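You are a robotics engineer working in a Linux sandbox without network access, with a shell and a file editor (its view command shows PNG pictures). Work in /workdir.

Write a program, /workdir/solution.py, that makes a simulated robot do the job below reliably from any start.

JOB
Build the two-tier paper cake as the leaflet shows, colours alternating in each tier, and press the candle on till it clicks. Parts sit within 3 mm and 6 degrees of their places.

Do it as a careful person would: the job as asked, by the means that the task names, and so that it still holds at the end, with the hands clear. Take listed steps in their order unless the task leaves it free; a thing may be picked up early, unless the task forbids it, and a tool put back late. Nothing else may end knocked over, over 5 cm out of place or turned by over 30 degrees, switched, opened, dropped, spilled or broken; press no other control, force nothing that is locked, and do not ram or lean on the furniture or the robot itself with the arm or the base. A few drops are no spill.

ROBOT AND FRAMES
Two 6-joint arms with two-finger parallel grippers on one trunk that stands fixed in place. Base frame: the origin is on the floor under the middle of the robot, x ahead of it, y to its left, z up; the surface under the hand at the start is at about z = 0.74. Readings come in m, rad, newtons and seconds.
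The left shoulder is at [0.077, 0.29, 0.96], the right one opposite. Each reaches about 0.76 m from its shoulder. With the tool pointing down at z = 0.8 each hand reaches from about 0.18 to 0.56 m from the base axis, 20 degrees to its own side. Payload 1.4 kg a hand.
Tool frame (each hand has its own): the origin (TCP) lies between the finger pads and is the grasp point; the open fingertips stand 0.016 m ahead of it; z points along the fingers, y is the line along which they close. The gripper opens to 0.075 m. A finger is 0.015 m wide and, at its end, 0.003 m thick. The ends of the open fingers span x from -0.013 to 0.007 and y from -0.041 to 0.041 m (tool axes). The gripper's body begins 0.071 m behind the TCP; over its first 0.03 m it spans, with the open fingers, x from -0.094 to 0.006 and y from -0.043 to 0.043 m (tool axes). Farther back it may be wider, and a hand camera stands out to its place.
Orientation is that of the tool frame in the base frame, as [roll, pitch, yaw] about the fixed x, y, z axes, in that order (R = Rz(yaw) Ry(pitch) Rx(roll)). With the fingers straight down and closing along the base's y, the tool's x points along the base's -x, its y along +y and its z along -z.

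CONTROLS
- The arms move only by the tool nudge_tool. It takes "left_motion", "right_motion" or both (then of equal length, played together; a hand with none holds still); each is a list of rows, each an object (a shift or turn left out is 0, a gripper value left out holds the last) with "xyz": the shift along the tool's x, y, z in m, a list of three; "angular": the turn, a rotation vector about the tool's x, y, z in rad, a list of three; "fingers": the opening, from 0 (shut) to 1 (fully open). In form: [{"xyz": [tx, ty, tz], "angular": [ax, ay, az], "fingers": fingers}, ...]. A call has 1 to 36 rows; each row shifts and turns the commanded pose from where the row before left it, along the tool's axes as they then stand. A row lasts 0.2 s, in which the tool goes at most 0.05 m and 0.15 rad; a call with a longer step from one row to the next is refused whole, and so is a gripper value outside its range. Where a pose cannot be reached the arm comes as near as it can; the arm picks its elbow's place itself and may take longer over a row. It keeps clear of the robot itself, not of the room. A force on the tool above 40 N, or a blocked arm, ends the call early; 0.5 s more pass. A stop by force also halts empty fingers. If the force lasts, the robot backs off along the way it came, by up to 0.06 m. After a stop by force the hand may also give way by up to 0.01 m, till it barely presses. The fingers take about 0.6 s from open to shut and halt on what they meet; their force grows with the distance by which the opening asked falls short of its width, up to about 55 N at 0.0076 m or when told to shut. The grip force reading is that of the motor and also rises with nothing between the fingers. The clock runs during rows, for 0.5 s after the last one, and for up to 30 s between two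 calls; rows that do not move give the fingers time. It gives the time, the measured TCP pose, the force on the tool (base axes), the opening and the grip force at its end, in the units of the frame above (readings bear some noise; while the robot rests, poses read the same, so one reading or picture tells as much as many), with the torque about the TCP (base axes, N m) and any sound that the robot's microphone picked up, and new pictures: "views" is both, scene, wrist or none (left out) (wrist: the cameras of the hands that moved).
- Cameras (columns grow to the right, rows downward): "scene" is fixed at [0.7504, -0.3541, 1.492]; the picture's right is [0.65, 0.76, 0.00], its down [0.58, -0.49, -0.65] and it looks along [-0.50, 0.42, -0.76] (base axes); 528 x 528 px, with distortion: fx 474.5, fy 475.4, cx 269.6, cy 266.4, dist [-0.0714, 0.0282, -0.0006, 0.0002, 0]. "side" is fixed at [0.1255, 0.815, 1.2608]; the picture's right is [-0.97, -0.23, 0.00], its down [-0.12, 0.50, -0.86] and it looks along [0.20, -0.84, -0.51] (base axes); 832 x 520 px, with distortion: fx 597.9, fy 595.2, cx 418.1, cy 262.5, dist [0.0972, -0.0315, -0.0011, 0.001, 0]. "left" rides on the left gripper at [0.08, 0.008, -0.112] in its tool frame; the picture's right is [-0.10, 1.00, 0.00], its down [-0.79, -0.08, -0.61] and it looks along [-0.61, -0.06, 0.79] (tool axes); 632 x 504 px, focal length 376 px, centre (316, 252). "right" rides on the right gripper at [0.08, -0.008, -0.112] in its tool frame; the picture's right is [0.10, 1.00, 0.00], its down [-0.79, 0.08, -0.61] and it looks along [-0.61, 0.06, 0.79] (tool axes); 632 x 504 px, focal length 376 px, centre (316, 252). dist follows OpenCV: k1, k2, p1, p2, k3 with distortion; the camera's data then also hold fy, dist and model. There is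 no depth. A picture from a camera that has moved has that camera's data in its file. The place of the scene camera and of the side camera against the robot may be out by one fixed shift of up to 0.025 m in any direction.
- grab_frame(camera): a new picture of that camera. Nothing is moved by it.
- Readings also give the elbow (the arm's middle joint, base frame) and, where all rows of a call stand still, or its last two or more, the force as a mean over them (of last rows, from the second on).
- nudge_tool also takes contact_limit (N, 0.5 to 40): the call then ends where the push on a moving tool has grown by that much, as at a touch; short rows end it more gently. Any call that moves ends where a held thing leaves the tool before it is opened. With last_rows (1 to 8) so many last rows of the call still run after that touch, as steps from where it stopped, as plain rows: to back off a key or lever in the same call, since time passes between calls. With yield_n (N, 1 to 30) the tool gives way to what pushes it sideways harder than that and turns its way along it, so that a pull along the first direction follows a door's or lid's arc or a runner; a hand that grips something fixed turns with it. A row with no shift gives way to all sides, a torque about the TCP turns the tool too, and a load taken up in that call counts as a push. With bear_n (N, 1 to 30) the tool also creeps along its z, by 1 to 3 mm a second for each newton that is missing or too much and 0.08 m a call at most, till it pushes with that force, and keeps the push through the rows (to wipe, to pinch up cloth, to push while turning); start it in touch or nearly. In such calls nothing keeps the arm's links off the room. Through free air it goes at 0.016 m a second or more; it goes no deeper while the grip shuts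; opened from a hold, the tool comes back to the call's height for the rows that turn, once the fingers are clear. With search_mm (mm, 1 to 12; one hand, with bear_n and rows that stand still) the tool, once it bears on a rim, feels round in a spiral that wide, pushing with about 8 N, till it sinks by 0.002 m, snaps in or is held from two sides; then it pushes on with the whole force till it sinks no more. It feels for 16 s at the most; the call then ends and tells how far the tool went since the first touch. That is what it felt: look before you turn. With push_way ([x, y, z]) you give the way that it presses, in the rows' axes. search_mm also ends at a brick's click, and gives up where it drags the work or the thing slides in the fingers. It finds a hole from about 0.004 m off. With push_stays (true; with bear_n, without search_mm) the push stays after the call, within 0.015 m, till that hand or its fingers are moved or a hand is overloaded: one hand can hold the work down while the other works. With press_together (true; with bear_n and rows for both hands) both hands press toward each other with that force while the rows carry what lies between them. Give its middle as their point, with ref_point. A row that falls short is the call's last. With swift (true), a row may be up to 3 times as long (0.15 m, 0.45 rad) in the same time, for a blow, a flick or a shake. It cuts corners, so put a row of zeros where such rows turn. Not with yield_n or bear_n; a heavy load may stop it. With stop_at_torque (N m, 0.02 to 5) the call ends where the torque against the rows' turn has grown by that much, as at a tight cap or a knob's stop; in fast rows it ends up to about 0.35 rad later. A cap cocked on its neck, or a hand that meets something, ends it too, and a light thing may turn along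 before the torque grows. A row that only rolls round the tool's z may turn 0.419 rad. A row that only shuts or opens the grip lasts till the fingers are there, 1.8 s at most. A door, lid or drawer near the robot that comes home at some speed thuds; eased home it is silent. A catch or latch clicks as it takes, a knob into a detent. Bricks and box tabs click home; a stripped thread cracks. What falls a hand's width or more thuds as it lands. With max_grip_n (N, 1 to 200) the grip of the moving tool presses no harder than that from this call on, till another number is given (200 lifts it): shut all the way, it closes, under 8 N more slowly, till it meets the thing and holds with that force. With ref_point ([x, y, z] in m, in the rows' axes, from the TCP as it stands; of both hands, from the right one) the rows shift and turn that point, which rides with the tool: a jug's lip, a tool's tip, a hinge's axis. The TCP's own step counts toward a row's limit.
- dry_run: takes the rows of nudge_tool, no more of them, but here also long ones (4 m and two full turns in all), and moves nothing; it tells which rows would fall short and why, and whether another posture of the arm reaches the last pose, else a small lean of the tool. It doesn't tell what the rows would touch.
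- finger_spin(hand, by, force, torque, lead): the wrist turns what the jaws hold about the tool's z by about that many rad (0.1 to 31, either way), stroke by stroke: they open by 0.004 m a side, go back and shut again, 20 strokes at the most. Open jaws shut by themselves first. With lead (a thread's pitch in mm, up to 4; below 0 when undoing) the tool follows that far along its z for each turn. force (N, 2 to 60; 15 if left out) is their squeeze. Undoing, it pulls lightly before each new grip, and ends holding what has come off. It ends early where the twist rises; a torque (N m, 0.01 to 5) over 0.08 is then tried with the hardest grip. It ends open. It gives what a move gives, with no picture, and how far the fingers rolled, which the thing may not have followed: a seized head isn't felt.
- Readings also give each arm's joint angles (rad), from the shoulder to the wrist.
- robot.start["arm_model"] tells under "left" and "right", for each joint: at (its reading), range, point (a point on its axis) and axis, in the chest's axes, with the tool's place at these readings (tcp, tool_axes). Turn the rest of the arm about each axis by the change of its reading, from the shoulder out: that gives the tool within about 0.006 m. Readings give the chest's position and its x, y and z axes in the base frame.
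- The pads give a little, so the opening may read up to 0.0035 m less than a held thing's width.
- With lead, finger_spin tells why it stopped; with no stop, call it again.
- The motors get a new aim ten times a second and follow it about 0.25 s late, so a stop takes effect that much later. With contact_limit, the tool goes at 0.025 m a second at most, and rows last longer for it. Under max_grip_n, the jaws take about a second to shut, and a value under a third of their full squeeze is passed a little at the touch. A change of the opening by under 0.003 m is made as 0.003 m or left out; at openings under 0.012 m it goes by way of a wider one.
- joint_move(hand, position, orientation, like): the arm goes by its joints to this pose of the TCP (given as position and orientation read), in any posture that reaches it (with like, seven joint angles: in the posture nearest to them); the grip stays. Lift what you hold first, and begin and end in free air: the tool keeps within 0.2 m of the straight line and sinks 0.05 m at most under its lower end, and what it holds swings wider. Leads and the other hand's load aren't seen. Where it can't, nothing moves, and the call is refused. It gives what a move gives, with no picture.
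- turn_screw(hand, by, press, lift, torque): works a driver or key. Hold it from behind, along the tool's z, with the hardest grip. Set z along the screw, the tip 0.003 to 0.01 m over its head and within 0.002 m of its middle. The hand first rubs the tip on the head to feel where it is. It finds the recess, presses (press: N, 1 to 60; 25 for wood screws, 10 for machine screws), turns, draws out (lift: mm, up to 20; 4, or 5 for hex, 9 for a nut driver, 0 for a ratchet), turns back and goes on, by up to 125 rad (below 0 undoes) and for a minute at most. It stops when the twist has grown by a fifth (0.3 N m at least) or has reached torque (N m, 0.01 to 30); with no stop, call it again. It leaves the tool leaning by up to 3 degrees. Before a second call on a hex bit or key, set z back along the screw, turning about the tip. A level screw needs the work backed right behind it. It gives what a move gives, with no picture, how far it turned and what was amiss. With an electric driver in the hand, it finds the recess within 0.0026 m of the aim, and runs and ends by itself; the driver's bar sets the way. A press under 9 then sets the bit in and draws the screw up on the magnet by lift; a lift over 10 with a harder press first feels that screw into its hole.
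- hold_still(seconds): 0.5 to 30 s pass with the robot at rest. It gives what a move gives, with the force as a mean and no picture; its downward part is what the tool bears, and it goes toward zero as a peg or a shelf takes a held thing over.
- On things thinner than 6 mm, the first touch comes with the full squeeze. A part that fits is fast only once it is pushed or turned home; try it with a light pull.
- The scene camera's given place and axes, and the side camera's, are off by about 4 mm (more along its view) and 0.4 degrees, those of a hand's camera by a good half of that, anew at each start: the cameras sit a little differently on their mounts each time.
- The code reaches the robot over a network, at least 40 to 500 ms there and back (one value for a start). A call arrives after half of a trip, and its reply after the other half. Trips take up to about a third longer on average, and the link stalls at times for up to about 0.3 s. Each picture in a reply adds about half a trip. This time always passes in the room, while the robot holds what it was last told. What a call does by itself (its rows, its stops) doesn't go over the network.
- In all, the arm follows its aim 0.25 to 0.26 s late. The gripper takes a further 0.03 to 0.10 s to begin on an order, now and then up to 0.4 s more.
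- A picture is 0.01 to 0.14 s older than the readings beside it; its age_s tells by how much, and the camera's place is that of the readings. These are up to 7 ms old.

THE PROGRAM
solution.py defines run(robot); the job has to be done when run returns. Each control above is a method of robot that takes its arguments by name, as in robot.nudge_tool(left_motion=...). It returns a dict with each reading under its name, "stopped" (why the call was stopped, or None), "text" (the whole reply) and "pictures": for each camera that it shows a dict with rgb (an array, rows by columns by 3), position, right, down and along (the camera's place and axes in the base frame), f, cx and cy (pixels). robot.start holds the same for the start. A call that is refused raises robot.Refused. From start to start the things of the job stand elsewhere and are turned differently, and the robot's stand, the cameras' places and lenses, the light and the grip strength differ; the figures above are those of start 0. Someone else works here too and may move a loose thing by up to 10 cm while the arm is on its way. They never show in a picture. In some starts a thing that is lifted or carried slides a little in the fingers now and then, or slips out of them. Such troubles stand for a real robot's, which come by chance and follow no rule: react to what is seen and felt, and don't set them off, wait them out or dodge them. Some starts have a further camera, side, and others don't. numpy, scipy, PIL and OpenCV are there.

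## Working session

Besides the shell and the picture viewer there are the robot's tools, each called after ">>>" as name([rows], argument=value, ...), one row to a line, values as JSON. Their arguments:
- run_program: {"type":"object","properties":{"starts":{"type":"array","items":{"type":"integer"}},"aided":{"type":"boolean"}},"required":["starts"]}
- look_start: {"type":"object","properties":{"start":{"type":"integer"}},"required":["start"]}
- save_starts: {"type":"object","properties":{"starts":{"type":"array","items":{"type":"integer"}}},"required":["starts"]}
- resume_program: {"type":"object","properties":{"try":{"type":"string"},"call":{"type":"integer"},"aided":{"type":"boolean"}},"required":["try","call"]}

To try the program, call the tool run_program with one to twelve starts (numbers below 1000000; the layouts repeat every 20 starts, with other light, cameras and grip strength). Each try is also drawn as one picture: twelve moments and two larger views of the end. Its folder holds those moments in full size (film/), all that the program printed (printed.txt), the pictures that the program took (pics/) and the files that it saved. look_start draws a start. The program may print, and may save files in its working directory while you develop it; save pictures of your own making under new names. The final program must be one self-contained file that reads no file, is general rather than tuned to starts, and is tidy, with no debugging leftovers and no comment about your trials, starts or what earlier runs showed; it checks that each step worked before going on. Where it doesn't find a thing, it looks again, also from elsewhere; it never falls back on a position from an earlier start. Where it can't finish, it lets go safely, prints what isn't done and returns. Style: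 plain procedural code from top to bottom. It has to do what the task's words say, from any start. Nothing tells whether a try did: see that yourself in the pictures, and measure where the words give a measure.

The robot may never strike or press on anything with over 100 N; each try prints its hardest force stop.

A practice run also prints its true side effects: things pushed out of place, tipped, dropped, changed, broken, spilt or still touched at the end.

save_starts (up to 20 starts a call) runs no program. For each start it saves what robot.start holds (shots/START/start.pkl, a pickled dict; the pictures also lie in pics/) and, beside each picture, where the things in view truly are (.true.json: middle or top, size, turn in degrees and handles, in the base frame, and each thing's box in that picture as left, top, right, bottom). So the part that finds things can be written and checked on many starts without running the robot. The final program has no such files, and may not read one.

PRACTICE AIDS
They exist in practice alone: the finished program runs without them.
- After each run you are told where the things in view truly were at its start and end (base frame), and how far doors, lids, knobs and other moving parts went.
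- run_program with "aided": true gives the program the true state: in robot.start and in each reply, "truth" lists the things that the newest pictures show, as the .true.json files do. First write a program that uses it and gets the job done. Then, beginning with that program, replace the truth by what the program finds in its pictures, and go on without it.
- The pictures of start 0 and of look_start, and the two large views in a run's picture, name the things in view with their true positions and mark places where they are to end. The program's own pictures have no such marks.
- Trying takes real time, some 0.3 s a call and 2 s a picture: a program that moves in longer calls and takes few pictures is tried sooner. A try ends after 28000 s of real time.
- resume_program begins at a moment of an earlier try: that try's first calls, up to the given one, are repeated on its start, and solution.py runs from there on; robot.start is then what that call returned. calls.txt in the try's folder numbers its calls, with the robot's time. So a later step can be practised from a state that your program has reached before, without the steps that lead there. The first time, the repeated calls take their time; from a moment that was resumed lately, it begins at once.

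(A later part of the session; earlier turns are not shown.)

```bash
cd /workdir && cat src/p4*.py
```

```text
# ---------------------------------------------------------------- the filter

SIZE = 2 * ARM_SIZE + 6 * len(KIT)
FIT_SLACK = np.diag(np.r_[[0.15] * 3, [0.003] * 3] ** 2)
GOOD_MATCH, FAIR_MATCH = 0.58, 0.5


def start_filter(start):
    state.update(reply=start, spread=np.zeros((SIZE, SIZE)), parts=[], tray=np.zeros((0, 2)))
    for hand in HANDS:
        arm = state[hand] = load_arm(start, hand)
        arm["last_look"] = joints_now(hand)
        pose, twists = true_tool(arm, arm["last_look"])
        rows = (inv(adjoint(pose)) @ twists)[:3]
        state["spread"][arm["columns"], arm["columns"]] = np.linalg.solve(
            np.eye(ARM_SIZE) + np.diag(ERROR_SPREAD ** 2) @ rows.T @ rows / 10 ** 2, np.diag(ERROR_SPREAD ** 2))
    for index, kind in enumerate(KIT):
        first = 2 * ARM_SIZE + 6 * index
        state["parts"].append({"kind": kind, "pose": None, "hand": None, "doubt": True, "match": None, "shown": 0,
                               "seat": None, "seatings": 0, "failed": dict.fromkeys(HANDS, 0.0), "columns": slice(first, first + 6)})


def known_parts():
    return [part for part in state["parts"] if part["pose"] is not None]


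def pose_of(part):
    return tool_now(part["hand"]) @ part["pose"] if part["hand"] else part["pose"]


def middle_of(part):
    return carried(pose_of(part), MODELS[part["kind"]]["middle"])


def centre_of(part):
    return part["pose"] @ frame(MODELS[part["kind"]]["middle"])


def loosen(parts, pivot, spreads):
    """Allow that parts have moved as one, by about these shifts along and turns about the axes of pivot."""
    link = np.zeros((SIZE, 6))
    for part in parts:
        link[part["columns"]] = adjoint(inv(centre_of(part)) @ pivot) * spreads
        link[part["columns"]][5] *= not MODELS[part["kind"]]["round"]
    state["spread"] += link @ link.T


def loosen_level(parts, shift, turn, upward=0.0, tip=0.0):
    loosen(parts, centre_of(parts[0]), (shift, shift, upward, tip, tip, turn))


def put(part, pose):
    """Set the pose of a part afresh."""
    part["pose"] = pose
    state["spread"][part["columns"]] = state["spread"][:, part["columns"]] = 0
    loosen_level([part], 0.1, 0.002, 0.15, 0.002)


def pads_of(part):
    """A frame between the pads, with y along their line of closing and z along the held part's upright."""
    up = part["pose"][:3, 2]
    return frame((0.5, 0, 9), (0, np.arctan2(up[0], up[2]), 0))


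def forget_play(hand):
    """What the arm model misses holds only near the posture in which it was seen."""
    arm, joints = state[hand], joints_now(hand)
    keep = 0.95 * np.exp(-norm(joints - arm["last_look"]) / 0.7)
    columns = np.arange(SIZE)[arm["columns"]][PLAY]
    arm["last_look"] = joints
    arm["errors"][PLAY] *= keep
    state["spread"][columns] *= keep
    state["spread"][:, columns] *= keep
    state["spread"][columns, columns] += (1 - keep ** 2) * ERROR_SPREAD[PLAY] ** 2


def snapshot():
    return (state["spread"].copy(), [state[hand]["errors"].copy() for hand in HANDS],
            [part["pose"] for part in state["parts"]])


def restore(saved):
    state["spread"] = saved[0].copy()
    for hand, errors in zip(HANDS, saved[1]):
        state[hand]["errors"] = errors.copy()
    for part, pose in zip(state["parts"], saved[2]):
        part["pose"] = pose


def advance(step):
    for hand in HANDS:
        state[hand]["errors"] += step[state[hand]["columns"]]
    for part in known_parts():
        middle = MODELS[part["kind"]]["middle"]
        shift, turn = step[part["columns"]].reshape(2, 3)
        part["pose"] = part["pose"] @ frame(middle + shift, turn) @ frame(-middle)


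def filter_step(terms, taken):
    """The step that best meets the terms, after the step already taken, and the new spread."""
    weight, pull = np.zeros((SIZE, SIZE)), np.zeros(SIZE)
    for link, rows, misses, weights in terms:
        local = (rows.T * weights) @ rows
        slack = link.T @ inv(np.eye(6) + local @ FIT_SLACK)
        weight += slack @ local @ link
        pull += slack @ ((rows.T * weights) @ misses)
    spread = np.linalg.solve(np.eye(SIZE) + state["spread"] @ weight, state["spread"])
    spread = (spread + spread.T) / 2
    return spread @ (pull + weight @ taken) - taken, spread


# ---------------------------------------------------------------- seeing

def make_view(hand, picture):
    arm, rgb = state[hand], picture["rgb"].astype(np.float32)
    logs = np.log(cv2.GaussianBlur(rgb, (0, 0), 0.8) + 4)
    tint = np.dstack([logs[..., 0] - logs[..., 1], logs[..., 2] - logs[..., 1], logs[..., 1]])
    teal = (tint[..., 0] < -0.1) & (abs(tint[..., 1] + 0.02) < 0.22) & (tint[..., 2] > 4.2)
    arm["teal"] += teal.sum() * np.r_[np.median(tint[teal], 0), 1] if teal.any() else 0
    view = {"hand": hand, "tint": tint - (arm["teal"][:3] / arm["teal"][3]).astype(np.float32), "maps": {},
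            "lab": cv2.GaussianBlur(cv2.cvtColor(rgb / 255, cv2.COLOR_RGB2Lab), (0, 0), 0.8),
            "f": picture["f"], "centre": np.array([picture["cx"], picture["cy"]]) - 0.5,
            "size": np.array(rgb.shape[1::-1]), "joints": joints_now(hand), "gap": gap_now(hand)}
    aim(view)
    return view


def aim(view):
    """Bring the camera of a view, and all that can hide things in it, up to the filter."""
    arm = state[view["hand"]]
    view["tool"], view["twists"] = true_tool(arm, view["joints"])
    view["camera"] = view["tool"] @ arm["mount"] @ frame(*arm["errors"][MOUNT].reshape(2, 3))
    view["near"] = [(view["tool"], solid + (0, 0, 0, 2.5)) for solid in gripper_solids(view["gap"])]
    view["far"] = [(np.eye(4), np.array([(1, 0, 0, SLAB[0]), (0, 0, 1, SLAB[1]), (0, 0, -1, -830)]))]
    for part in known_parts():
        view["near" if part["hand"] else "far"] += [(pose_of(part), solid) for solid in MODELS[part["kind"]]["solids"]]


def project(view, points):
    local = (points - view["camera"][:3, 3]) @ view["camera"][:3, :3]
    return local[..., :2] / np.maximum(local[..., 2:], 1) * view["f"] + view["centre"]


def in_sight(view, points, solids):
    """The indices of the points that lie in the picture with no solid before them."""
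    eye, pixels = view["camera"][:3, 3], project(view, points)
    seen = np.flatnonzero(((pixels > 4) & (pixels < view["size"] - 5)).all(1))
    points = points + 2 * (eye - points) / norm(eye - points, axis=1)[:, None]
    for pose, planes in solids:
        normals = planes[:, :3] @ pose[:3, :3].T
        start = (points[seen] - pose[:3, 3]) @ normals.T - planes[:, 3]
        change = normals @ (eye - pose[:3, 3]) - planes[:, 3] - start + 1e-9
        enter = np.where(change < 0, -start / change, 0).max(1, initial=0)
        seen = seen[enter >= np.where(change > 0, -start / change, 1).min(1, initial=1)]
    return seen


def likeness(tint, colours):
    table = COLOUR_TABLE[colours]
    return np.exp(-0.5 * np.square((tint - table[..., :3]) / table[..., 3:]).sum(-1))


def link_of(view, part):
    """How the filter's state moves a part against the camera, in the axes of the part."""
    columns, link = state[view["hand"]]["columns"], np.zeros((6, SIZE))
    link[:, columns][:, MOUNT] = -adjoint(view["camera"])
    if not part["hand"]:
        link[:, columns] -= view["twists"]
    centre = pose_of(part) @ frame(MODELS[part["kind"]]["middle"])
    link = inv(adjoint(centre)) @ link
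    if "columns" in part:
        link[:, part["columns"]] = np.eye(6)
    return link, centre


def pixel_rows(view, centre, points, normals):
    """How far points move along normals in the picture as their part moves."""
    local = (points - view["camera"][:3, 3]) @ view["camera"][:3, :3]
    slope = np.c_[normals, -(normals * local[:, :2]).sum(1) / local[:, 2]] * view["f"] / local[:, 2:]
    slope = slope @ view["camera"][:3, :3].T @ centre[:3, :3]
    return np.c_[slope, np.cross(carried(inv(centre), points), slope)]


def outline(view, part):
    """The visible outline of a part: points, pixels, outward normals in the picture and colours."""
    model, pose, eye = MODELS[part["kind"]], pose_of(part), view["camera"][:3, 3]
    edges = [model["edges"]]
    for x, radius, low, high, count, colour in model["posts"]:
        ray = (carried(inv(pose), eye) - (x, 0, 0)) * (1, 1, 0)
        for side in (-1, 1):
            out = rotation(side * np.arccos(min(radius / norm(ray), 1)) * UP) @ ray / norm(ray)
            edges.append(line(radius * out + (x, 0, low), radius * out + (x, 0, high), count, -out, NONE, colour))
    edges = np.vstack(edges)
    points = carried(pose, edges[:, :3])
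    along, inward, facing = (edges[:, i:i + 3] @ pose[:3, :3].T for i in (3, 6, 9))
    rays = (eye - points) / norm(eye - points, axis=1)[:, None]
    keep = (abs((along * rays).sum(1)) < 0.95) & (~facing.any(1) | ((facing * rays).sum(1) > 0.15))
    keep = np.flatnonzero(keep)
    keep = keep[in_sight(view, points[keep], view["near"] + view["far"] if "columns" in part else [])]
    points, along, inward = points[keep], along[keep], inward[keep]
    pixels = project(view, points)
    normals = (project(view, points + 0.1 * along) - pixels)[:, ::-1] * (1, -1)
    normals /= norm(normals, axis=1)[:, None]
    normals[((project(view, points + 0.01 * inward) - pixels) * normals).sum(1) > 0] *= -1
    return points, pixels, normals, edges[keep, 12].astype(int)


def edges_near(view, pixels, normals, colours, reach):
    """Steps in the picture along each normal: their offsets, and how well each fits the colour."""
    steps, along = np.arange(-reach - 2, reach + 3), normals[:, ::-1] * (1, -1)
    lab = tint = 0
    for aside in (-1.5, 0, 1.5):
        xy = ((pixels + aside * along)[:, None] + steps[:, None] * normals[:, None]).astype(np.float32)
        lab = lab + cv2.remap(view["lab"], xy, None, cv2.INTER_LINEAR, borderMode=cv2.BORDER_REPLICATE) / 3
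        tint = tint + cv2.remap(view["tint"], xy, None, cv2.INTER_LINEAR, borderMode=cv2.BORDER_REPLICATE) / 3
    slope = norm(lab[:, 2:] - lab[:, :-2], axis=2)
    before, here, after = slope[:, :-2], slope[:, 1:-1], slope[:, 2:]
    peak = (here > before) & (here >= after)
    offsets = steps[2:-2] + peak * 0.5 * (before - after) / np.minimum(before - 2 * here + after, -1e-6)
    inside = np.sqrt(likeness(tint[:, :-4], colours[:, None])) * np.where(colours == COLOUR["any"], 0.5, 1)[:, None]
    return offsets, peak * here ** 2 / (here ** 2 + 16) * (0.05 + 0.95 * inside)


def fit_outlines(view, parts):
    """Fit the filter to the edges in the view, and note in each part how well it matches."""
    taken, spread = np.zeros(SIZE), state["spread"]
    for shrinks in ((1, 0.7), (0.5, 0.35), (0.2, 0)):
        samples = []
        for part in parts:
            points, pixels, normals, colours = outline(view, part)
            part["match"], part["shown"] = None, np.count_nonzero(colours)
            if part["shown"] >= 14:
                link, centre = link_of(view, part)
                rows = pixel_rows(view, centre, points, normals)
                blur = np.clip(np.sqrt(((rows @ link @ state["spread"]) * (rows @ link)).sum(1)), 2, 7)
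                reach = int(3 + 2.2 * shrinks[0] * blur.max())
                samples.append((part, link, rows, colours, blur, *edges_near(view, pixels, normals, colours, reach)))
        step = np.zeros(SIZE)
        for shrink in np.repeat(shrinks, 2):
            terms = []
            for part, link, rows, colours, blur, offsets, strengths in samples:
                width = np.maximum(shrink * blur, 1)
                odds = strengths * np.exp(-0.5 * ((offsets - (rows @ (link @ step))[:, None]) / width[:, None]) ** 2)
                total = odds.sum(1)
                found = total / (total + 0.15)
                part["match"] = found[colours > 0].mean()
                terms.append((link, rows, (odds * offsets).sum(1) / (total + 1e-9), found / width ** 2))
            step, spread = filter_step(terms, taken)
        advance(step)
        taken += step
        aim(view)
    state["spread"] = spread


def open_pixels(view):
    """Where the picture is not covered by the hand or what it holds."""
    if "open" not in view:
        columns, rows = np.meshgrid(*(np.arange(2, size, 4) for size in view["size"]))
        rays = np.c_[(np.c_[columns.ravel(), rows.ravel()] - view["centre"]) / view["f"], np.ones(rows.size)]
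        mask = np.zeros(rows.size, np.float32)
        mask[in_sight(view, carried(view["camera"], 400 * rays), view["near"])] = 1
        view["open"] = cv2.resize(mask.reshape(rows.shape), tuple(view["size"]), interpolation=cv2.INTER_NEAREST)
    return view["open"]


def colour_scores(view, faces, places, turn):
    """How well the face samples show their colours when turned and set at each of the places."""
    pixels = project(view, places[:, None] + faces[:, :3] @ rotation(turn * UP).T)
    pixels = np.clip(np.rint(pixels), 0, view["size"] - 1).astype(int)
    index = pixels[..., 1] * view["size"][0] + pixels[..., 0]
    shown, scores = open_pixels(view).ravel()[index], np.ones(len(places))
    colours = np.unique(faces[:, 3]).astype(int)
    for colour in colours:
        if abs(colour) not in view["maps"]:
            view["maps"][abs(colour)] = np.sqrt(likeness(view["tint"], abs(colour))).ravel()
        group = faces[:, 3] == colour
        hits, count = (view["maps"][abs(colour)][index[:, group]] * shown[:, group]).sum(1), shown[:, group].sum(1)
        if colour > 0:
            scores *= (hits / np.maximum(count, 0.6 * group.sum())) ** (1 / (colours > 0).sum())
        else:
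            scores *= 1 - 0.7 * hits / np.maximum(count, 1)
    return scores


def colour_search(view, faces, pivot, radius, turn, count=1):
    """The best level moves, within a radius and a turn about pivot, of face samples: (score, move)."""
    faces = faces - np.r_[pivot, 0]
    step = np.clip(radius / 4, 2, 6)
    line_of_steps = np.arange(-(radius // step), radius // step + 1) * step
    places = pivot + np.array(np.meshgrid(line_of_steps, line_of_steps, 0)).reshape(3, -1).T
    places = places[(abs(project(view, places) - view["centre"]) < view["size"] / 2 + 60).all(1)]
    turns = np.arange(-(turn // (step / 18)), turn // (step / 18) + 1) * step / 18
    scores = np.array([colour_scores(view, faces, places, angle) for angle in turns])
    around = np.array(np.meshgrid((-1, 0, 1), (-1, 0, 1), 0)).reshape(3, -1).T
    moves = []
    while len(moves) < count and scores.size and scores.max() > 0.2:
        row, column = np.unravel_index(scores.argmax(), scores.shape)
        place, angle = places[column], turns[row]
        scores[:, norm(places - place, axis=1) < 22] = 0
        for fine in (step / 2, step / 3, step / 5):
            angles = angle + (np.array([-1, 0, 1]) * fine / 18 if turn else np.zeros(1))
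            local = np.array([colour_scores(view, faces, place + fine * around, a) for a in angles])
            row, column = np.unravel_index(local.argmax(), local.shape)
            place, angle = place + fine * around[column], angles[row]
        moves.append((local.max(), frame(place, angle * UP) @ frame(-pivot)))
    return moves


def faces_of(kind, pose):
    faces = MODELS[kind]["faces"]
    return np.c_[carried(pose, faces[:, :3]), faces[:, 3]]


def unsure_of(view, part):
    link = link_of(view, part)[0]
    return np.sqrt(((link @ state["spread"]) * link).sum(1))


def mistakable(view, part):
    """Whether the camera's place against a wedge is so unsure that a like one could be taken for it."""
    return not MODELS[part["kind"]]["round"] and unsure_of(view, part)[:2].max() > 12


def align(view, part):
    """Find a part by its colours where the filter is too unsure to go by edges."""
    (link, centre), unsure = link_of(view, part), unsure_of(view, part)
    faces = faces_of(part["kind"], part["pose"])
    seen = faces[in_sight(view, faces[:, :3], view["near"] + view["far"])]
    if unsure[:2].max() < 1.5 or len(seen) < 0.6 * len(faces):
        return
    turn = 0 if MODELS[part["kind"]]["round"] else 3 * unsure[5] + 0.1
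    for score, move in colour_search(view, faces, centre[:3, 3], 3 * unsure[:2].max() + 4, turn):
        if score > 0.45:
            points = seen[:, :3].repeat(2, 0)
            normals = np.tile(np.eye(2), (len(seen), 1))
            misses = ((project(view, carried(move, points)) - project(view, points)) * normals).sum(1)
            rows = pixel_rows(view, centre, points, normals)
            weights = np.full(len(rows), 0.5 / np.square(rows[:, :2]).sum())
            step, state["spread"] = filter_step([(link, rows, misses, weights)], np.zeros(SIZE))
            advance(step)
            aim(view)


def discover(view, kind):
    """Give what shows of this kind, and is not yet explained, to the parts that are in doubt."""
    model, camera = MODELS[kind], view["camera"]
    family = [part for part in state["parts"] if part["kind"] == kind]
    ahead = camera[:3, :3] @ (0, -0.3, 1)
    rest = frame(camera[:3, 3] + ahead * (TRAY_HEIGHT - camera[2, 3]) / ahead[2])
    pivot, radius = carried(rest, model["middle"]), 1.1 * (camera[2, 3] - TRAY_HEIGHT)
    for score, move in colour_search(view, faces_of(kind, rest), pivot, radius, 0 if model["round"] else np.pi,
                                     len(family) + 2):
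        place = carried(move, pivot)
        doubted = [part for part in family if part["doubt"] and not part["hand"]]
        explained = any(norm((middle_of(part) - place)[:2])
                        < (25 if part["match"] else 30 + 3 * unsure_of(view, part)[:2].max())
                        for part in family if not part["doubt"])
        if score < 0.4 or explained or not doubted:
            continue
        part = min(doubted, key=lambda other: 150 if other["pose"] is None else norm(middle_of(other) - place))
        saved = snapshot()
        best = (0.64, saved, None)
        for turn in (0, -2.1, 2.1) if kind in SMALL else (0,):
            restore(saved)
            put(part, move @ rest @ frame(model["middle"] + (4, 0, 0), turn * UP) @ frame(-model["middle"] - (4, 0, 0)))
            loosen_level([part], 3, 0.1, *((6, 0.08) if kind == "board" else ()))
            aim(view)
            fit_outlines(view, [part])
            if (part["match"] or 0) > best[0]:
                best = (part["match"], snapshot(), part["match"])
        restore(best[1])
        part.update(match=best[2], doubt=best[2] is None)
        aim(view)


def note_tray(view):
    """Widen the known floor of the tray by the largest teal patch in the view."""
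    teal = (likeness(view["tint"][::4, ::4], COLOUR["teal"]) > 0.3).astype(np.uint8)
    count, labels, stats, _ = cv2.connectedComponentsWithStats(cv2.erode(teal, np.ones((3, 3))))
    if count > 1 and stats[1:, 4].max() > 400 and any(part["match"] for part in known_parts() if not part["hand"]):
        pixels = 4 * np.argwhere(labels == 1 + stats[1:, 4].argmax())[:, ::-1]
        rays = np.c_[(pixels - view["centre"]) / view["f"], np.ones(len(pixels))] @ view["camera"][:3, :3].T
        rays = rays[rays[:, 2] < -0.6]
        eye = view["camera"][:3, 3]
        points = np.vstack([state["tray"], (eye + rays * (TRAY_HEIGHT - eye[2]) / rays[:, 2:])[:, :2]])
        state["tray"] = cv2.convexHull(points.astype(np.float32))[:, 0] if len(points) else points


def mean_match(parts):
    seen = [part for part in parts if part["match"] is not None]
    return np.average([part["match"] for part in seen], weights=[part["shown"] for part in seen]) if seen else 0


def best_fit(view, parts, trials, bar):
    """Try moves of parts, each with its spreads and a handicap, and keep the one that matches best above bar."""
    saved = snapshot()
    best = (bar, saved, [part["match"] for part in parts])
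    for pivot, move, spreads, handicap in trials:
        for part in parts:
            part["pose"] = pivot @ move @ inv(pivot) @ part["pose"]
        loosen(parts, pivot, spreads)
        aim(view)
        if spreads[0] > 2:
            for part in parts:
                align(view, part)
        fit_outlines(view, parts)
        if mean_match(parts) - handicap > best[0]:
            best = (mean_match(parts) - handicap, snapshot(), [part["match"] for part in parts])
        restore(saved)
    restore(best[1])
    for part, match in zip(parts, best[2]):
        part["match"] = match
    aim(view)


def follow_held(view, part):
    """Fit a held part, which may have slid down between the pads or swung about them."""
    pads, still = pads_of(part), np.eye(4)
    trials = [(pads, still, (0.1, 0.03, 0.2, 0.001, 0.004, 0.003), 0)]
    trials += [(pads, frame(-sink * UP), (0.5, 0.1, 1.5, 0.004, 0.02, 0.02), 0.04) for sink in (-3, 0, 3, 6, 9, 12, 16)]
    trials += [(pads, frame(NONE, (0, swing, 0)), (1, 0.1, 2, 0.01, 0.05, 0.08), 0.1) for swing in (-0.2, -0.1, 0, 0.1, 0.2)]
    best_fit(view, [part], trials, 0.3)


def follow_nudged(view, parts):
    """Fit parts that no longer match where they were."""
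    pivot, still = centre_of(parts[0]), np.eye(4)
    trials = [(pivot, still, (1.5, 1.5, 0, 0, 0, 0.04), 0), (pivot, still, (10, 10, 0, 0, 0, 0.2), 0.04)]
    if len(parts) == 1:
        trials.append((pivot, still, (3, 3, 4, 0.06, 0.06, 0.06), 0.1))
    best_fit(view, parts, trials, max(mean_match(parts) + 0.06, GOOD_MATCH))


def study(hand, picture):
    """Take in a new picture from a hand's camera."""
    forget_play(hand)
    view = make_view(hand, picture)
    fingers = [{"kind": kind, "hand": hand, "pose": frame((0, side * view["gap"] / 2, 0))}
               for kind, side in (("finger+", 1), ("finger-", -1))]
    for part in state["parts"]:
        part["match"] = None
    standing = [part for part in known_parts() if not part["hand"]]
    for part in sorted(standing, key=lambda other: unsure_of(view, other)[:2].max()):
        if not part["doubt"] and not mistakable(view, part):
            align(view, part)
    parts = standing = [part for part in standing if not mistakable(view, part)]
    saved = snapshot()
    for _ in range(4):
        fit_outlines(view, fingers + parts)
        poor = [part for part in parts if part["match"] is not None and part["match"] < FAIR_MATCH]
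        if not poor:
            break
        limit = (min(part["match"] for part in poor) + FAIR_MATCH) / 2
        parts = [part for part in parts if part["match"] is None or part["match"] > limit]
        restore(saved)
        aim(view)
    for part in standing:
        group = cake() if part["kind"] == "drum" else [part]
        threaded = MODELS[part["kind"]]["round"] and part["seat"] is not None
        if not threaded and sum(member["shown"] for member in group if member["match"] is not None) >= 30:
            if mean_match(group) < GOOD_MATCH and not part["doubt"]:
                follow_nudged(view, group)
            part["doubt"] = mean_match(group) < (GOOD_MATCH if part["doubt"] else FAIR_MATCH - 0.05)
    if held_by(hand):
        follow_held(view, held_by(hand))
    for kind in dict.fromkeys(part["kind"] for part in state["parts"] if part["doubt"] and part["seat"] is None):
        if not seated() if kind == "drum" else state["linked"]:
            discover(view, kind)
    note_tray(view)
    return view
```

```bash
cd /workdir && cat src/p5*.py src/p6*.py
```

```text
# ---------------------------------------------------------------- moving

POINTING_DOWN = np.diag([-1.0, 1.0, -1.0])
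PARKED = {"left": (250, 490, 960), "right": (250, -440, 960)}
FULL_GAP = 75.0
SLAB = np.array([145.0, 880.0])


def tool_pose(place, yaw=0.0, lean=0.0):
    """The fingers point down, leaning away from the camera's side."""
    return frame(place, rotation(yaw * UP) @ rotation((0, -lean, 0)) @ POINTING_DOWN)


def within_range(hand, joints):
    limits = state[hand]["range"]
    return np.clip(joints, limits[:, 0] + 0.04, limits[:, 1] - 0.04)


def anchor(hand):
    """Give the arm a known aim at the place where it stands."""
    arm = state[hand]
    arm["command"] = chain(arm, within_range(hand, joints_now(hand)) + arm["lead"])[0]
    state["reply"] = state["robot"].joint_move(
        hand=hand, position=(arm["command"][:3, 3] / 1000).tolist(),
        orientation=Rotation.from_matrix(arm["command"][:3, :3]).as_euler("xyz").tolist())


def rows_to(command, goal, reach=48.0, swing=0.145):
    """Rows of nudge_tool that lead from one aim to another."""
    step = inv(command) @ goal
    count = int(max(norm(step[:3, 3]) / reach, norm(rotation_vector(step)) / swing)) + 1
    poses = [between(command, goal, i / count) for i in range(count + 1)]
    steps = [inv(a) @ b for a, b in zip(poses, poses[1:])]
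    return [{"xyz": (step[:3, 3] / 1000).tolist(), "angular": rotation_vector(step).tolist()} for step in steps]


def drive(hand, aims, gap=None, **options):
    """Play joint aims, a row for each. False if the call was cut short; an error if the held part is gone."""
    arm, rows, held = state[hand], [], held_by(hand)
    for joints in aims:
        goal = chain(arm, joints)[0]
        rows += rows_to(arm["command"], goal)
        arm["command"] = goal
    if gap is not None:
        rows[0]["fingers"] = min(gap / FULL_GAP, 1.0)
    for first in range(0, len(rows), 36):
        reply = state["reply"] = state["robot"].nudge_tool(**{hand + "_motion": rows[first:first + 36]}, **options)
        state["clicked"] |= "snap" in reply["text"] or "click" in reply["text"]
        short = reply["stopped"] or "out of reach" in reply["text"]
        if short:
            anchor(hand)
        if held and gap_now(hand) < 0.6 * MODELS[held["kind"]]["width"]:
            raise RuntimeError(f"the {held['kind']} part slipped out of the fingers")
        if short:
            return False
    return True


def follow(hand, path, gap=None, free=True):
    """Lead the joints along a path, each aimed ahead by its friction, which moves in free air refine."""
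    arm, aims, last = state[hand], [], joints_now(hand)
    for joints in path:
        way, last = np.clip((joints - last) / 0.001, -1, 1), joints
        aims.append(joints + arm["lead"] + friction_at(arm, joints) * way)
    done = drive(hand, aims + 2 * aims[-1:] + [last + arm["lead"]], gap)
    if done and free:
        lag = np.clip(last - joints_now(hand), -0.012, 0.012) * (abs(way) == 1)
        arm["lead"] = np.clip(arm["lead"] + 0.25 * lag, LEAD - 0.6 * FRICTION, LEAD + 0.6 * FRICTION)
        arm["friction"] = np.clip(arm["friction"] + 0.15 * lag * way, 0.6 * FRICTION, 1.4 * FRICTION)
    return done


def straight_path(hand, start, goal, step):
    count = int(max(norm(goal[:3, 3] - start[:3, 3]) / step, norm(rotation_vector(inv(start) @ goal)) / 0.08)) + 1
    return [within_range(hand, joints_for(state[hand], between(start, goal, (i + 1) / count))[0]) for i in range(count)]


def glide(hand, goal, step=8.0, gap=None, free=True):
    return follow(hand, straight_path(hand, tool_now(hand), goal, step), gap, free)


def settle(hand, goal, point=NONE, level=0.6, upward=1.2):
    """Push the joints through their friction until a point of the tool is where goal has it."""
    arm, push = state[hand], np.zeros(6)
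    for _ in range(7):
        joints = joints_now(hand)
        tool, twists = true_tool(arm, joints)
        miss = carried(goal, point) - carried(tool, point)
        turn = rotation_vector(goal @ inv(tool))
        error = within_range(hand, joints_for(arm, goal)[0]) - joints
        if abs(miss[2]) < upward and norm(turn) < 0.014 and norm(miss[:2]) < 2.5:
            if norm(miss[:2]) < level:
                return True
            slopes = (twists[:3] - skew(carried(tool, point)) @ twists[3:])[:2, 3:5]
            error = np.r_[0, 0, 0, np.linalg.solve(slopes.T @ slopes + 900 * np.eye(2), slopes.T @ miss[:2]), 0]
        error[abs(error) < 0.001] = 0
        again = push * error > 0
        push = np.where(again, push + np.sign(error) * np.maximum(abs(error), 0.15 * FRICTION),
                        0.7 * friction_at(arm, joints) * np.sign(error))
        push = np.clip(push, -2.2 * FRICTION, 2.2 * FRICTION)
        rest = joints + arm["lead"] + error
        if not drive(hand, 3 * [rest + push] + [rest]):
            break
    return False


def press(hand, goal, point, forces):
    """Aim for goal and beyond, so that the soft joints push a point of the tool straight down with each force."""
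    arm = state[hand]
    joints = within_range(hand, joints_for(arm, goal)[0])
    twists = true_tool(arm, joints)[1][:, :6]
    lifts = twists[2] - skew(carried(goal, point))[2] @ twists[3:]
    return drive(hand, [joints + arm["lead"] - lifts * force / STIFFNESS for force in forces])


def look(hand):
    return study(hand, state["robot"].grab_frame(camera=hand)["pictures"][hand])


def set_fingers(hand, gap, **options):
    return drive(hand, 6 * [model_joints(state[hand], state[hand]["command"])[0]], gap, **options)


def held_by(hand):
    return next((part for part in state["parts"] if part["hand"] == hand), None)


def obstacles(hand, skip=None):
    """Upright cylinders round all that is in the way of a hand: x, y, top and radius."""
    rows = [(0, 0, TRAY_HEIGHT - 6, 2000)] + [(*state[side]["points"][0, :2], 1020, 48) for side in HANDS]
    rows += [(*PARKED[side][:2], 1020, 90) for side in HANDS if hand not in (side, None)]
    for part in known_parts():
        if part is not skip and not part["hand"]:
            for x, radius, top in MODELS[part["kind"]]["bulk"]:
                rows.append((*carried(part["pose"], (x, 0, top)), radius))
    return np.array(rows)


def clearance(points, cylinders):
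    """How far points stay from the cylinders and from the robot's own slab."""
    aside = norm(points[:, None, :2] - cylinders[:, :2], axis=2) - cylinders[:, 3]
    return min(np.maximum(aside, points[:, None, 2] - cylinders[:, 2]).min(), (points[:, ::2] - SLAB).max(1).min())


def passes(hand, path):
    """Ask the robot whether its arm would stay clear of its own body along a path of joints."""
    arm, rows, command, last = state[hand], [], state[hand]["command"], joints_now(hand)
    for joints in path:
        for step in np.linspace(last, joints, int(abs(joints - last).max() / 0.8) + 2)[1:]:
            goal = chain(arm, step)[0]
            rows += rows_to(command, goal, 1000, 3)
            command = goal
        last = joints
    return "meet" not in state["robot"].dry_run(**{hand + "_motion": rows})["text"]


def route(hand, goal, points, bulge):
    """Joints that lead up, across and down to goal, as low as all that stands between allows."""
    arm, start, cylinders = state[hand], tool_now(hand), obstacles(hand)
    for height in max(start[2, 3], goal[2, 3]) + np.arange(0, 200, 10):
        tops = [shifted(pose, (bulge * (pose[0, 3] < 320), 0, height - pose[2, 3])) for pose in (start, goal)]
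        a, b = (within_range(hand, joints_for(arm, pose)[0]) for pose in tops)
        count = int(max(norm(tops[0] - tops[1]) / 24, abs(b - a).max() / 0.085)) + 2
        across = [a + (b - a) * share for share in (1 - np.cos(np.linspace(0, np.pi, count + 1)[1:])) / 2]
        if all(clearance(carried(true_tool(arm, joints)[0], points), cylinders) > 16 for joints in across):
            break
    corners = [shifted(pose, (height - pose[2, 3]) * UP) for pose in (start, goal)]
    legs = [(start, corners[0]), (corners[0], tops[0]), (tops[1], corners[1]), (corners[1], goal)]
    paths = [straight_path(hand, *leg, 15) if norm(leg[0] - leg[1]) > 1 else [] for leg in legs]
    return paths[0] + paths[1] + across + paths[2] + paths[3]


def travel(hand, goal, gap=None):
    """Go to goal over all obstacles, swinging wide where the robot's own body is in the way."""
    held, points = held_by(hand), gripper_points(gap or gap_now(hand))
    if held:
        points = np.vstack([points, carried(held["pose"], MODELS[held["kind"]]["edges"][::2, :3])])
    for bulge in (0, 40, 90):
        path = route(hand, goal, points, bulge)
        inner = [joints for joints in path[3:-2] if chain(state[hand], joints)[0][0, 3] < 320]
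        if not inner or passes(hand, path[3:-2:len(path) // 20 + 1]):
            break
    return follow(hand, path, gap)


def park(hand):
    travel(hand, tool_pose(PARKED[hand]))


def use(hand):
    """Take the other hand out of the way."""
    if state["working"] not in (hand, None):
        park(state["working"])
    state["working"] = hand


# ---------------------------------------------------------------- choosing grasps

LEANS = DEGREE * np.array([-33, -26, -18, -9, 0, 9, 18, 26, 33, 39, 45])
SPINS = DEGREE * np.arange(0, 360, 15)
OPEN_BY = 16.0
# Balls round the hand, as the robot keeps them from its slab: place in the tool frame and radius.
HAND_BALLS = np.array([(0, 0, -25, 48), (-30, 0, -100, 85)])


def grasp_of(model, spin, lean):
    """The tool in the frame of a part, its pads on the upright cylinder by which that is held."""
    turn = tool_pose(NONE, spin, lean)[:3, :3]
    pad, tips = turn @ (0.5, 0, 9), np.array([(6.8, 0, 15.8), (-5.8, 0, 15.8)]) @ turn[2]
    return frame(model["grip"] - (pad[0], pad[1], tips.min()), turn)


def hover_of(tool, rise):
    """The tool drawn back to where its camera sees what lies at the grasp."""
    return shifted(tool, np.r_[-min(rise, 50) * tool[:2, 2], rise])


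def grasp_costs(hand, part, pose, rise):
    """For each lean and spin, how awkward it is to hold the part at pose and by rise above it."""
    arm, model = state[hand], MODELS[part["kind"]]
    costs = np.full((len(LEANS), len(SPINS)), np.inf)
    if norm((carried(pose, model["grip"]) - arm["points"][0])[:2]) > 700:
        return costs
    points, cylinders = gripper_points(model["width"] + OPEN_BY), obstacles(hand, part)
    cylinders = cylinders[norm(cylinders[:, :2] - pose[:2, 3], axis=1) - cylinders[:, 3] < 260]
    for row, column in np.ndindex(costs.shape):
        tool = pose @ grasp_of(model, SPINS[column], LEANS[row])
        high, short = joints_for(arm, shifted(tool, rise * UP))
        if short > 0 or high[2] < 0.56 or joint_room(arm, high) < 0.07:
            continue
        low = joints_for(arm, tool)[0]
        room, clear = min(joint_room(arm, high), joint_room(arm, low)), clearance(carried(tool, points), cylinders)
        if room > 0.07 and clear > 4:
            balls = carried(tool, HAND_BALLS[:, :3])[:, ::2]
            from_slab = (norm(np.maximum(balls - SLAB, 0), axis=1) - HAND_BALLS[:, 3]).min()
            blind = carried(tool, arm["mount"][:3, 3])[0] < SLAB[0] + 10
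            tight = np.maximum([1 - room / 0.35, 1 - (high[2] - 0.56) / 0.4, 2 - clear / 5,
                                1 - from_slab / 15, (low[2] - 2.35) / 0.2], 0)
            costs[row, column] = (LEANS[row] / 0.6) ** 2 + tight @ tight + 0.02 * abs(high[5]) + 0.4 * blind
    return costs


def turned(part, pose, steps):
    """The pose turned about the part's grip by so many spins."""
    grip = MODELS[part["kind"]]["grip"]
    return pose @ frame(grip, steps * SPINS[1] * UP) @ frame(-grip)


def best_way(hand, part, there, goal, here, seat=None):
    """The cheapest single grasp, given its costs there at the part and here at goal. A round part may turn."""
    turns = range(len(SPINS) if MODELS[part["kind"]]["round"] else 1)
    costs = np.array([there + np.roll(here, -steps, 1) for steps in turns])
    steps, row, column = np.unravel_index(costs.argmin(), costs.shape)
    goal = turned(part, goal, steps)
    return {"cost": costs.min() + 0.3 * (hand != state["working"]), "hand": hand, "part": part, "seat": seat,
            "source": part["pose"], "goal": goal, "spin": SPINS[column], "lean": LEANS[row],
            "ends": [(part["pose"], there, row, column), (goal, here, row, (column + steps) % len(SPINS))]}


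def cheapest(ways):
    return min(ways, key=lambda way: way["cost"])


def allowed(way):
    """Ask the robot about both ends of a carry that lie near it, and strike out a grasp that it refuses."""
    hand, grasp = way["hand"], grasp_of(MODELS[way["part"]["kind"]], way["spin"], way["lean"])
    for pose, costs, row, column in way["ends"]:
        tool = pose @ grasp
        if tool[0, 3] < 330:
            use(hand)
            poses = [shifted(start, (110 * (start[0, 3] < 330), 0, 60)) for start in (tool_now(hand), tool)]
            poses += [shifted(tool, shift) for shift in ((-4, 0, 70), (-6, 0, 35), (-6, 0, -4))]
            if not passes(hand, [within_range(hand, joints_for(state[hand], pose)[0]) for pose in poses]):
                costs[max(row - 1, 0):row + 2, (column + np.arange(-1, 2)) % len(SPINS)] += 0.3
                costs[row, column] = np.inf
                return False
    return True


def free_spots(part):
    """A few places on the tray, handy for both arms, with room for the part whichever way it is turned."""
    model, cylinders, tray = MODELS[part["kind"]], obstacles(None, part)[1:], state["tray"].astype(np.float32)
    radius = norm(model["edges"][:, :2] - model["middle"][:2], axis=1).max()
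    shoulders = np.array([state[hand]["points"][0, :2] for hand in HANDS])
    spots = [np.array([x, y, TRAY_HEIGHT]) for x in range(260, 660, 10) for y in range(-350, 480, 10)
             if cv2.pointPolygonTest(tray, (x, y), True) > radius + 2]
    chosen = []
    for spot in sorted(spots, key=lambda place: abs(norm(place[:2] - shoulders, axis=1) - 370).max()):
        if clearance(spot[None], cylinders) > radius + 6 and all(norm(spot - other) > 70 for other in chosen):
            chosen.append(spot)
    return chosen[:3]


def stopovers(part):
    """Poses in which the part could stand for a while, each with the costs of the grasps there."""
    model = MODELS[part["kind"]]
    rests = [frame(spot, (heading(part["pose"]) + spin) * UP) @ frame(-model["middle"] * (1, 1, 0))
             for spot in free_spots(part) for spin in SPINS[::24 if model["round"] else 3]]
    return [(rest, {hand: grasp_costs(hand, part, rest, 50) for hand in HANDS}) for rest in rests]


def relay(part, there, rest, costs, goal, here):
    """The best way to set a part down at rest, counting what it costs to take it on from there."""
    way = cheapest(best_way(hand, part, there[hand], rest, costs[hand]) for hand in HANDS)
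    onward = cheapest(best_way(hand, part, costs[hand], goal, here[hand]) for hand in HANDS)
    return {**way, "cost": way["cost"] + onward["cost"] + 2}


def plan(parts, seats):
    """The next carry of one of these like parts: to a seat or, if no grasp suits that, to a free spot."""
    kind, stops = parts[0]["kind"], {}
    model, goals = MODELS[kind], [seat_pose(kind, seat) for seat in seats]
    there = [{hand: grasp_costs(hand, part, part["pose"], 50) + part["failed"][hand] for hand in HANDS}
             for part in parts]
    here = [{hand: grasp_costs(hand, parts[0], goal @ frame((model["aside"] / 2, 0, 0)), model["rise"])
             for hand in HANDS} for goal in goals]
    for _ in range(150):
        direct = [[cheapest(best_way(hand, part, costs[hand], goal, here[j][hand], seats[j]) for hand in HANDS)
                   for j, goal in enumerate(goals)] for part, costs in zip(parts, there)]
        table = np.array([[min(way["cost"], 12) for way in row] for row in direct])
        pairs = list(zip(*linear_sum_assignment(table)))
        ways = [direct[i][j] for i, j in pairs]
        if cheapest(ways)["cost"] > 3.5:
            for i, j in pairs:
                stops[i] = stops.get(i) or stopovers(parts[i])
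                ways += [relay(parts[i], there[i], rest, costs, goals[j], here[j]) for rest, costs in stops[i]]
        way = cheapest(ways)
        if way["cost"] == np.inf:
            break
        if allowed(way):
            return way
    return None
```

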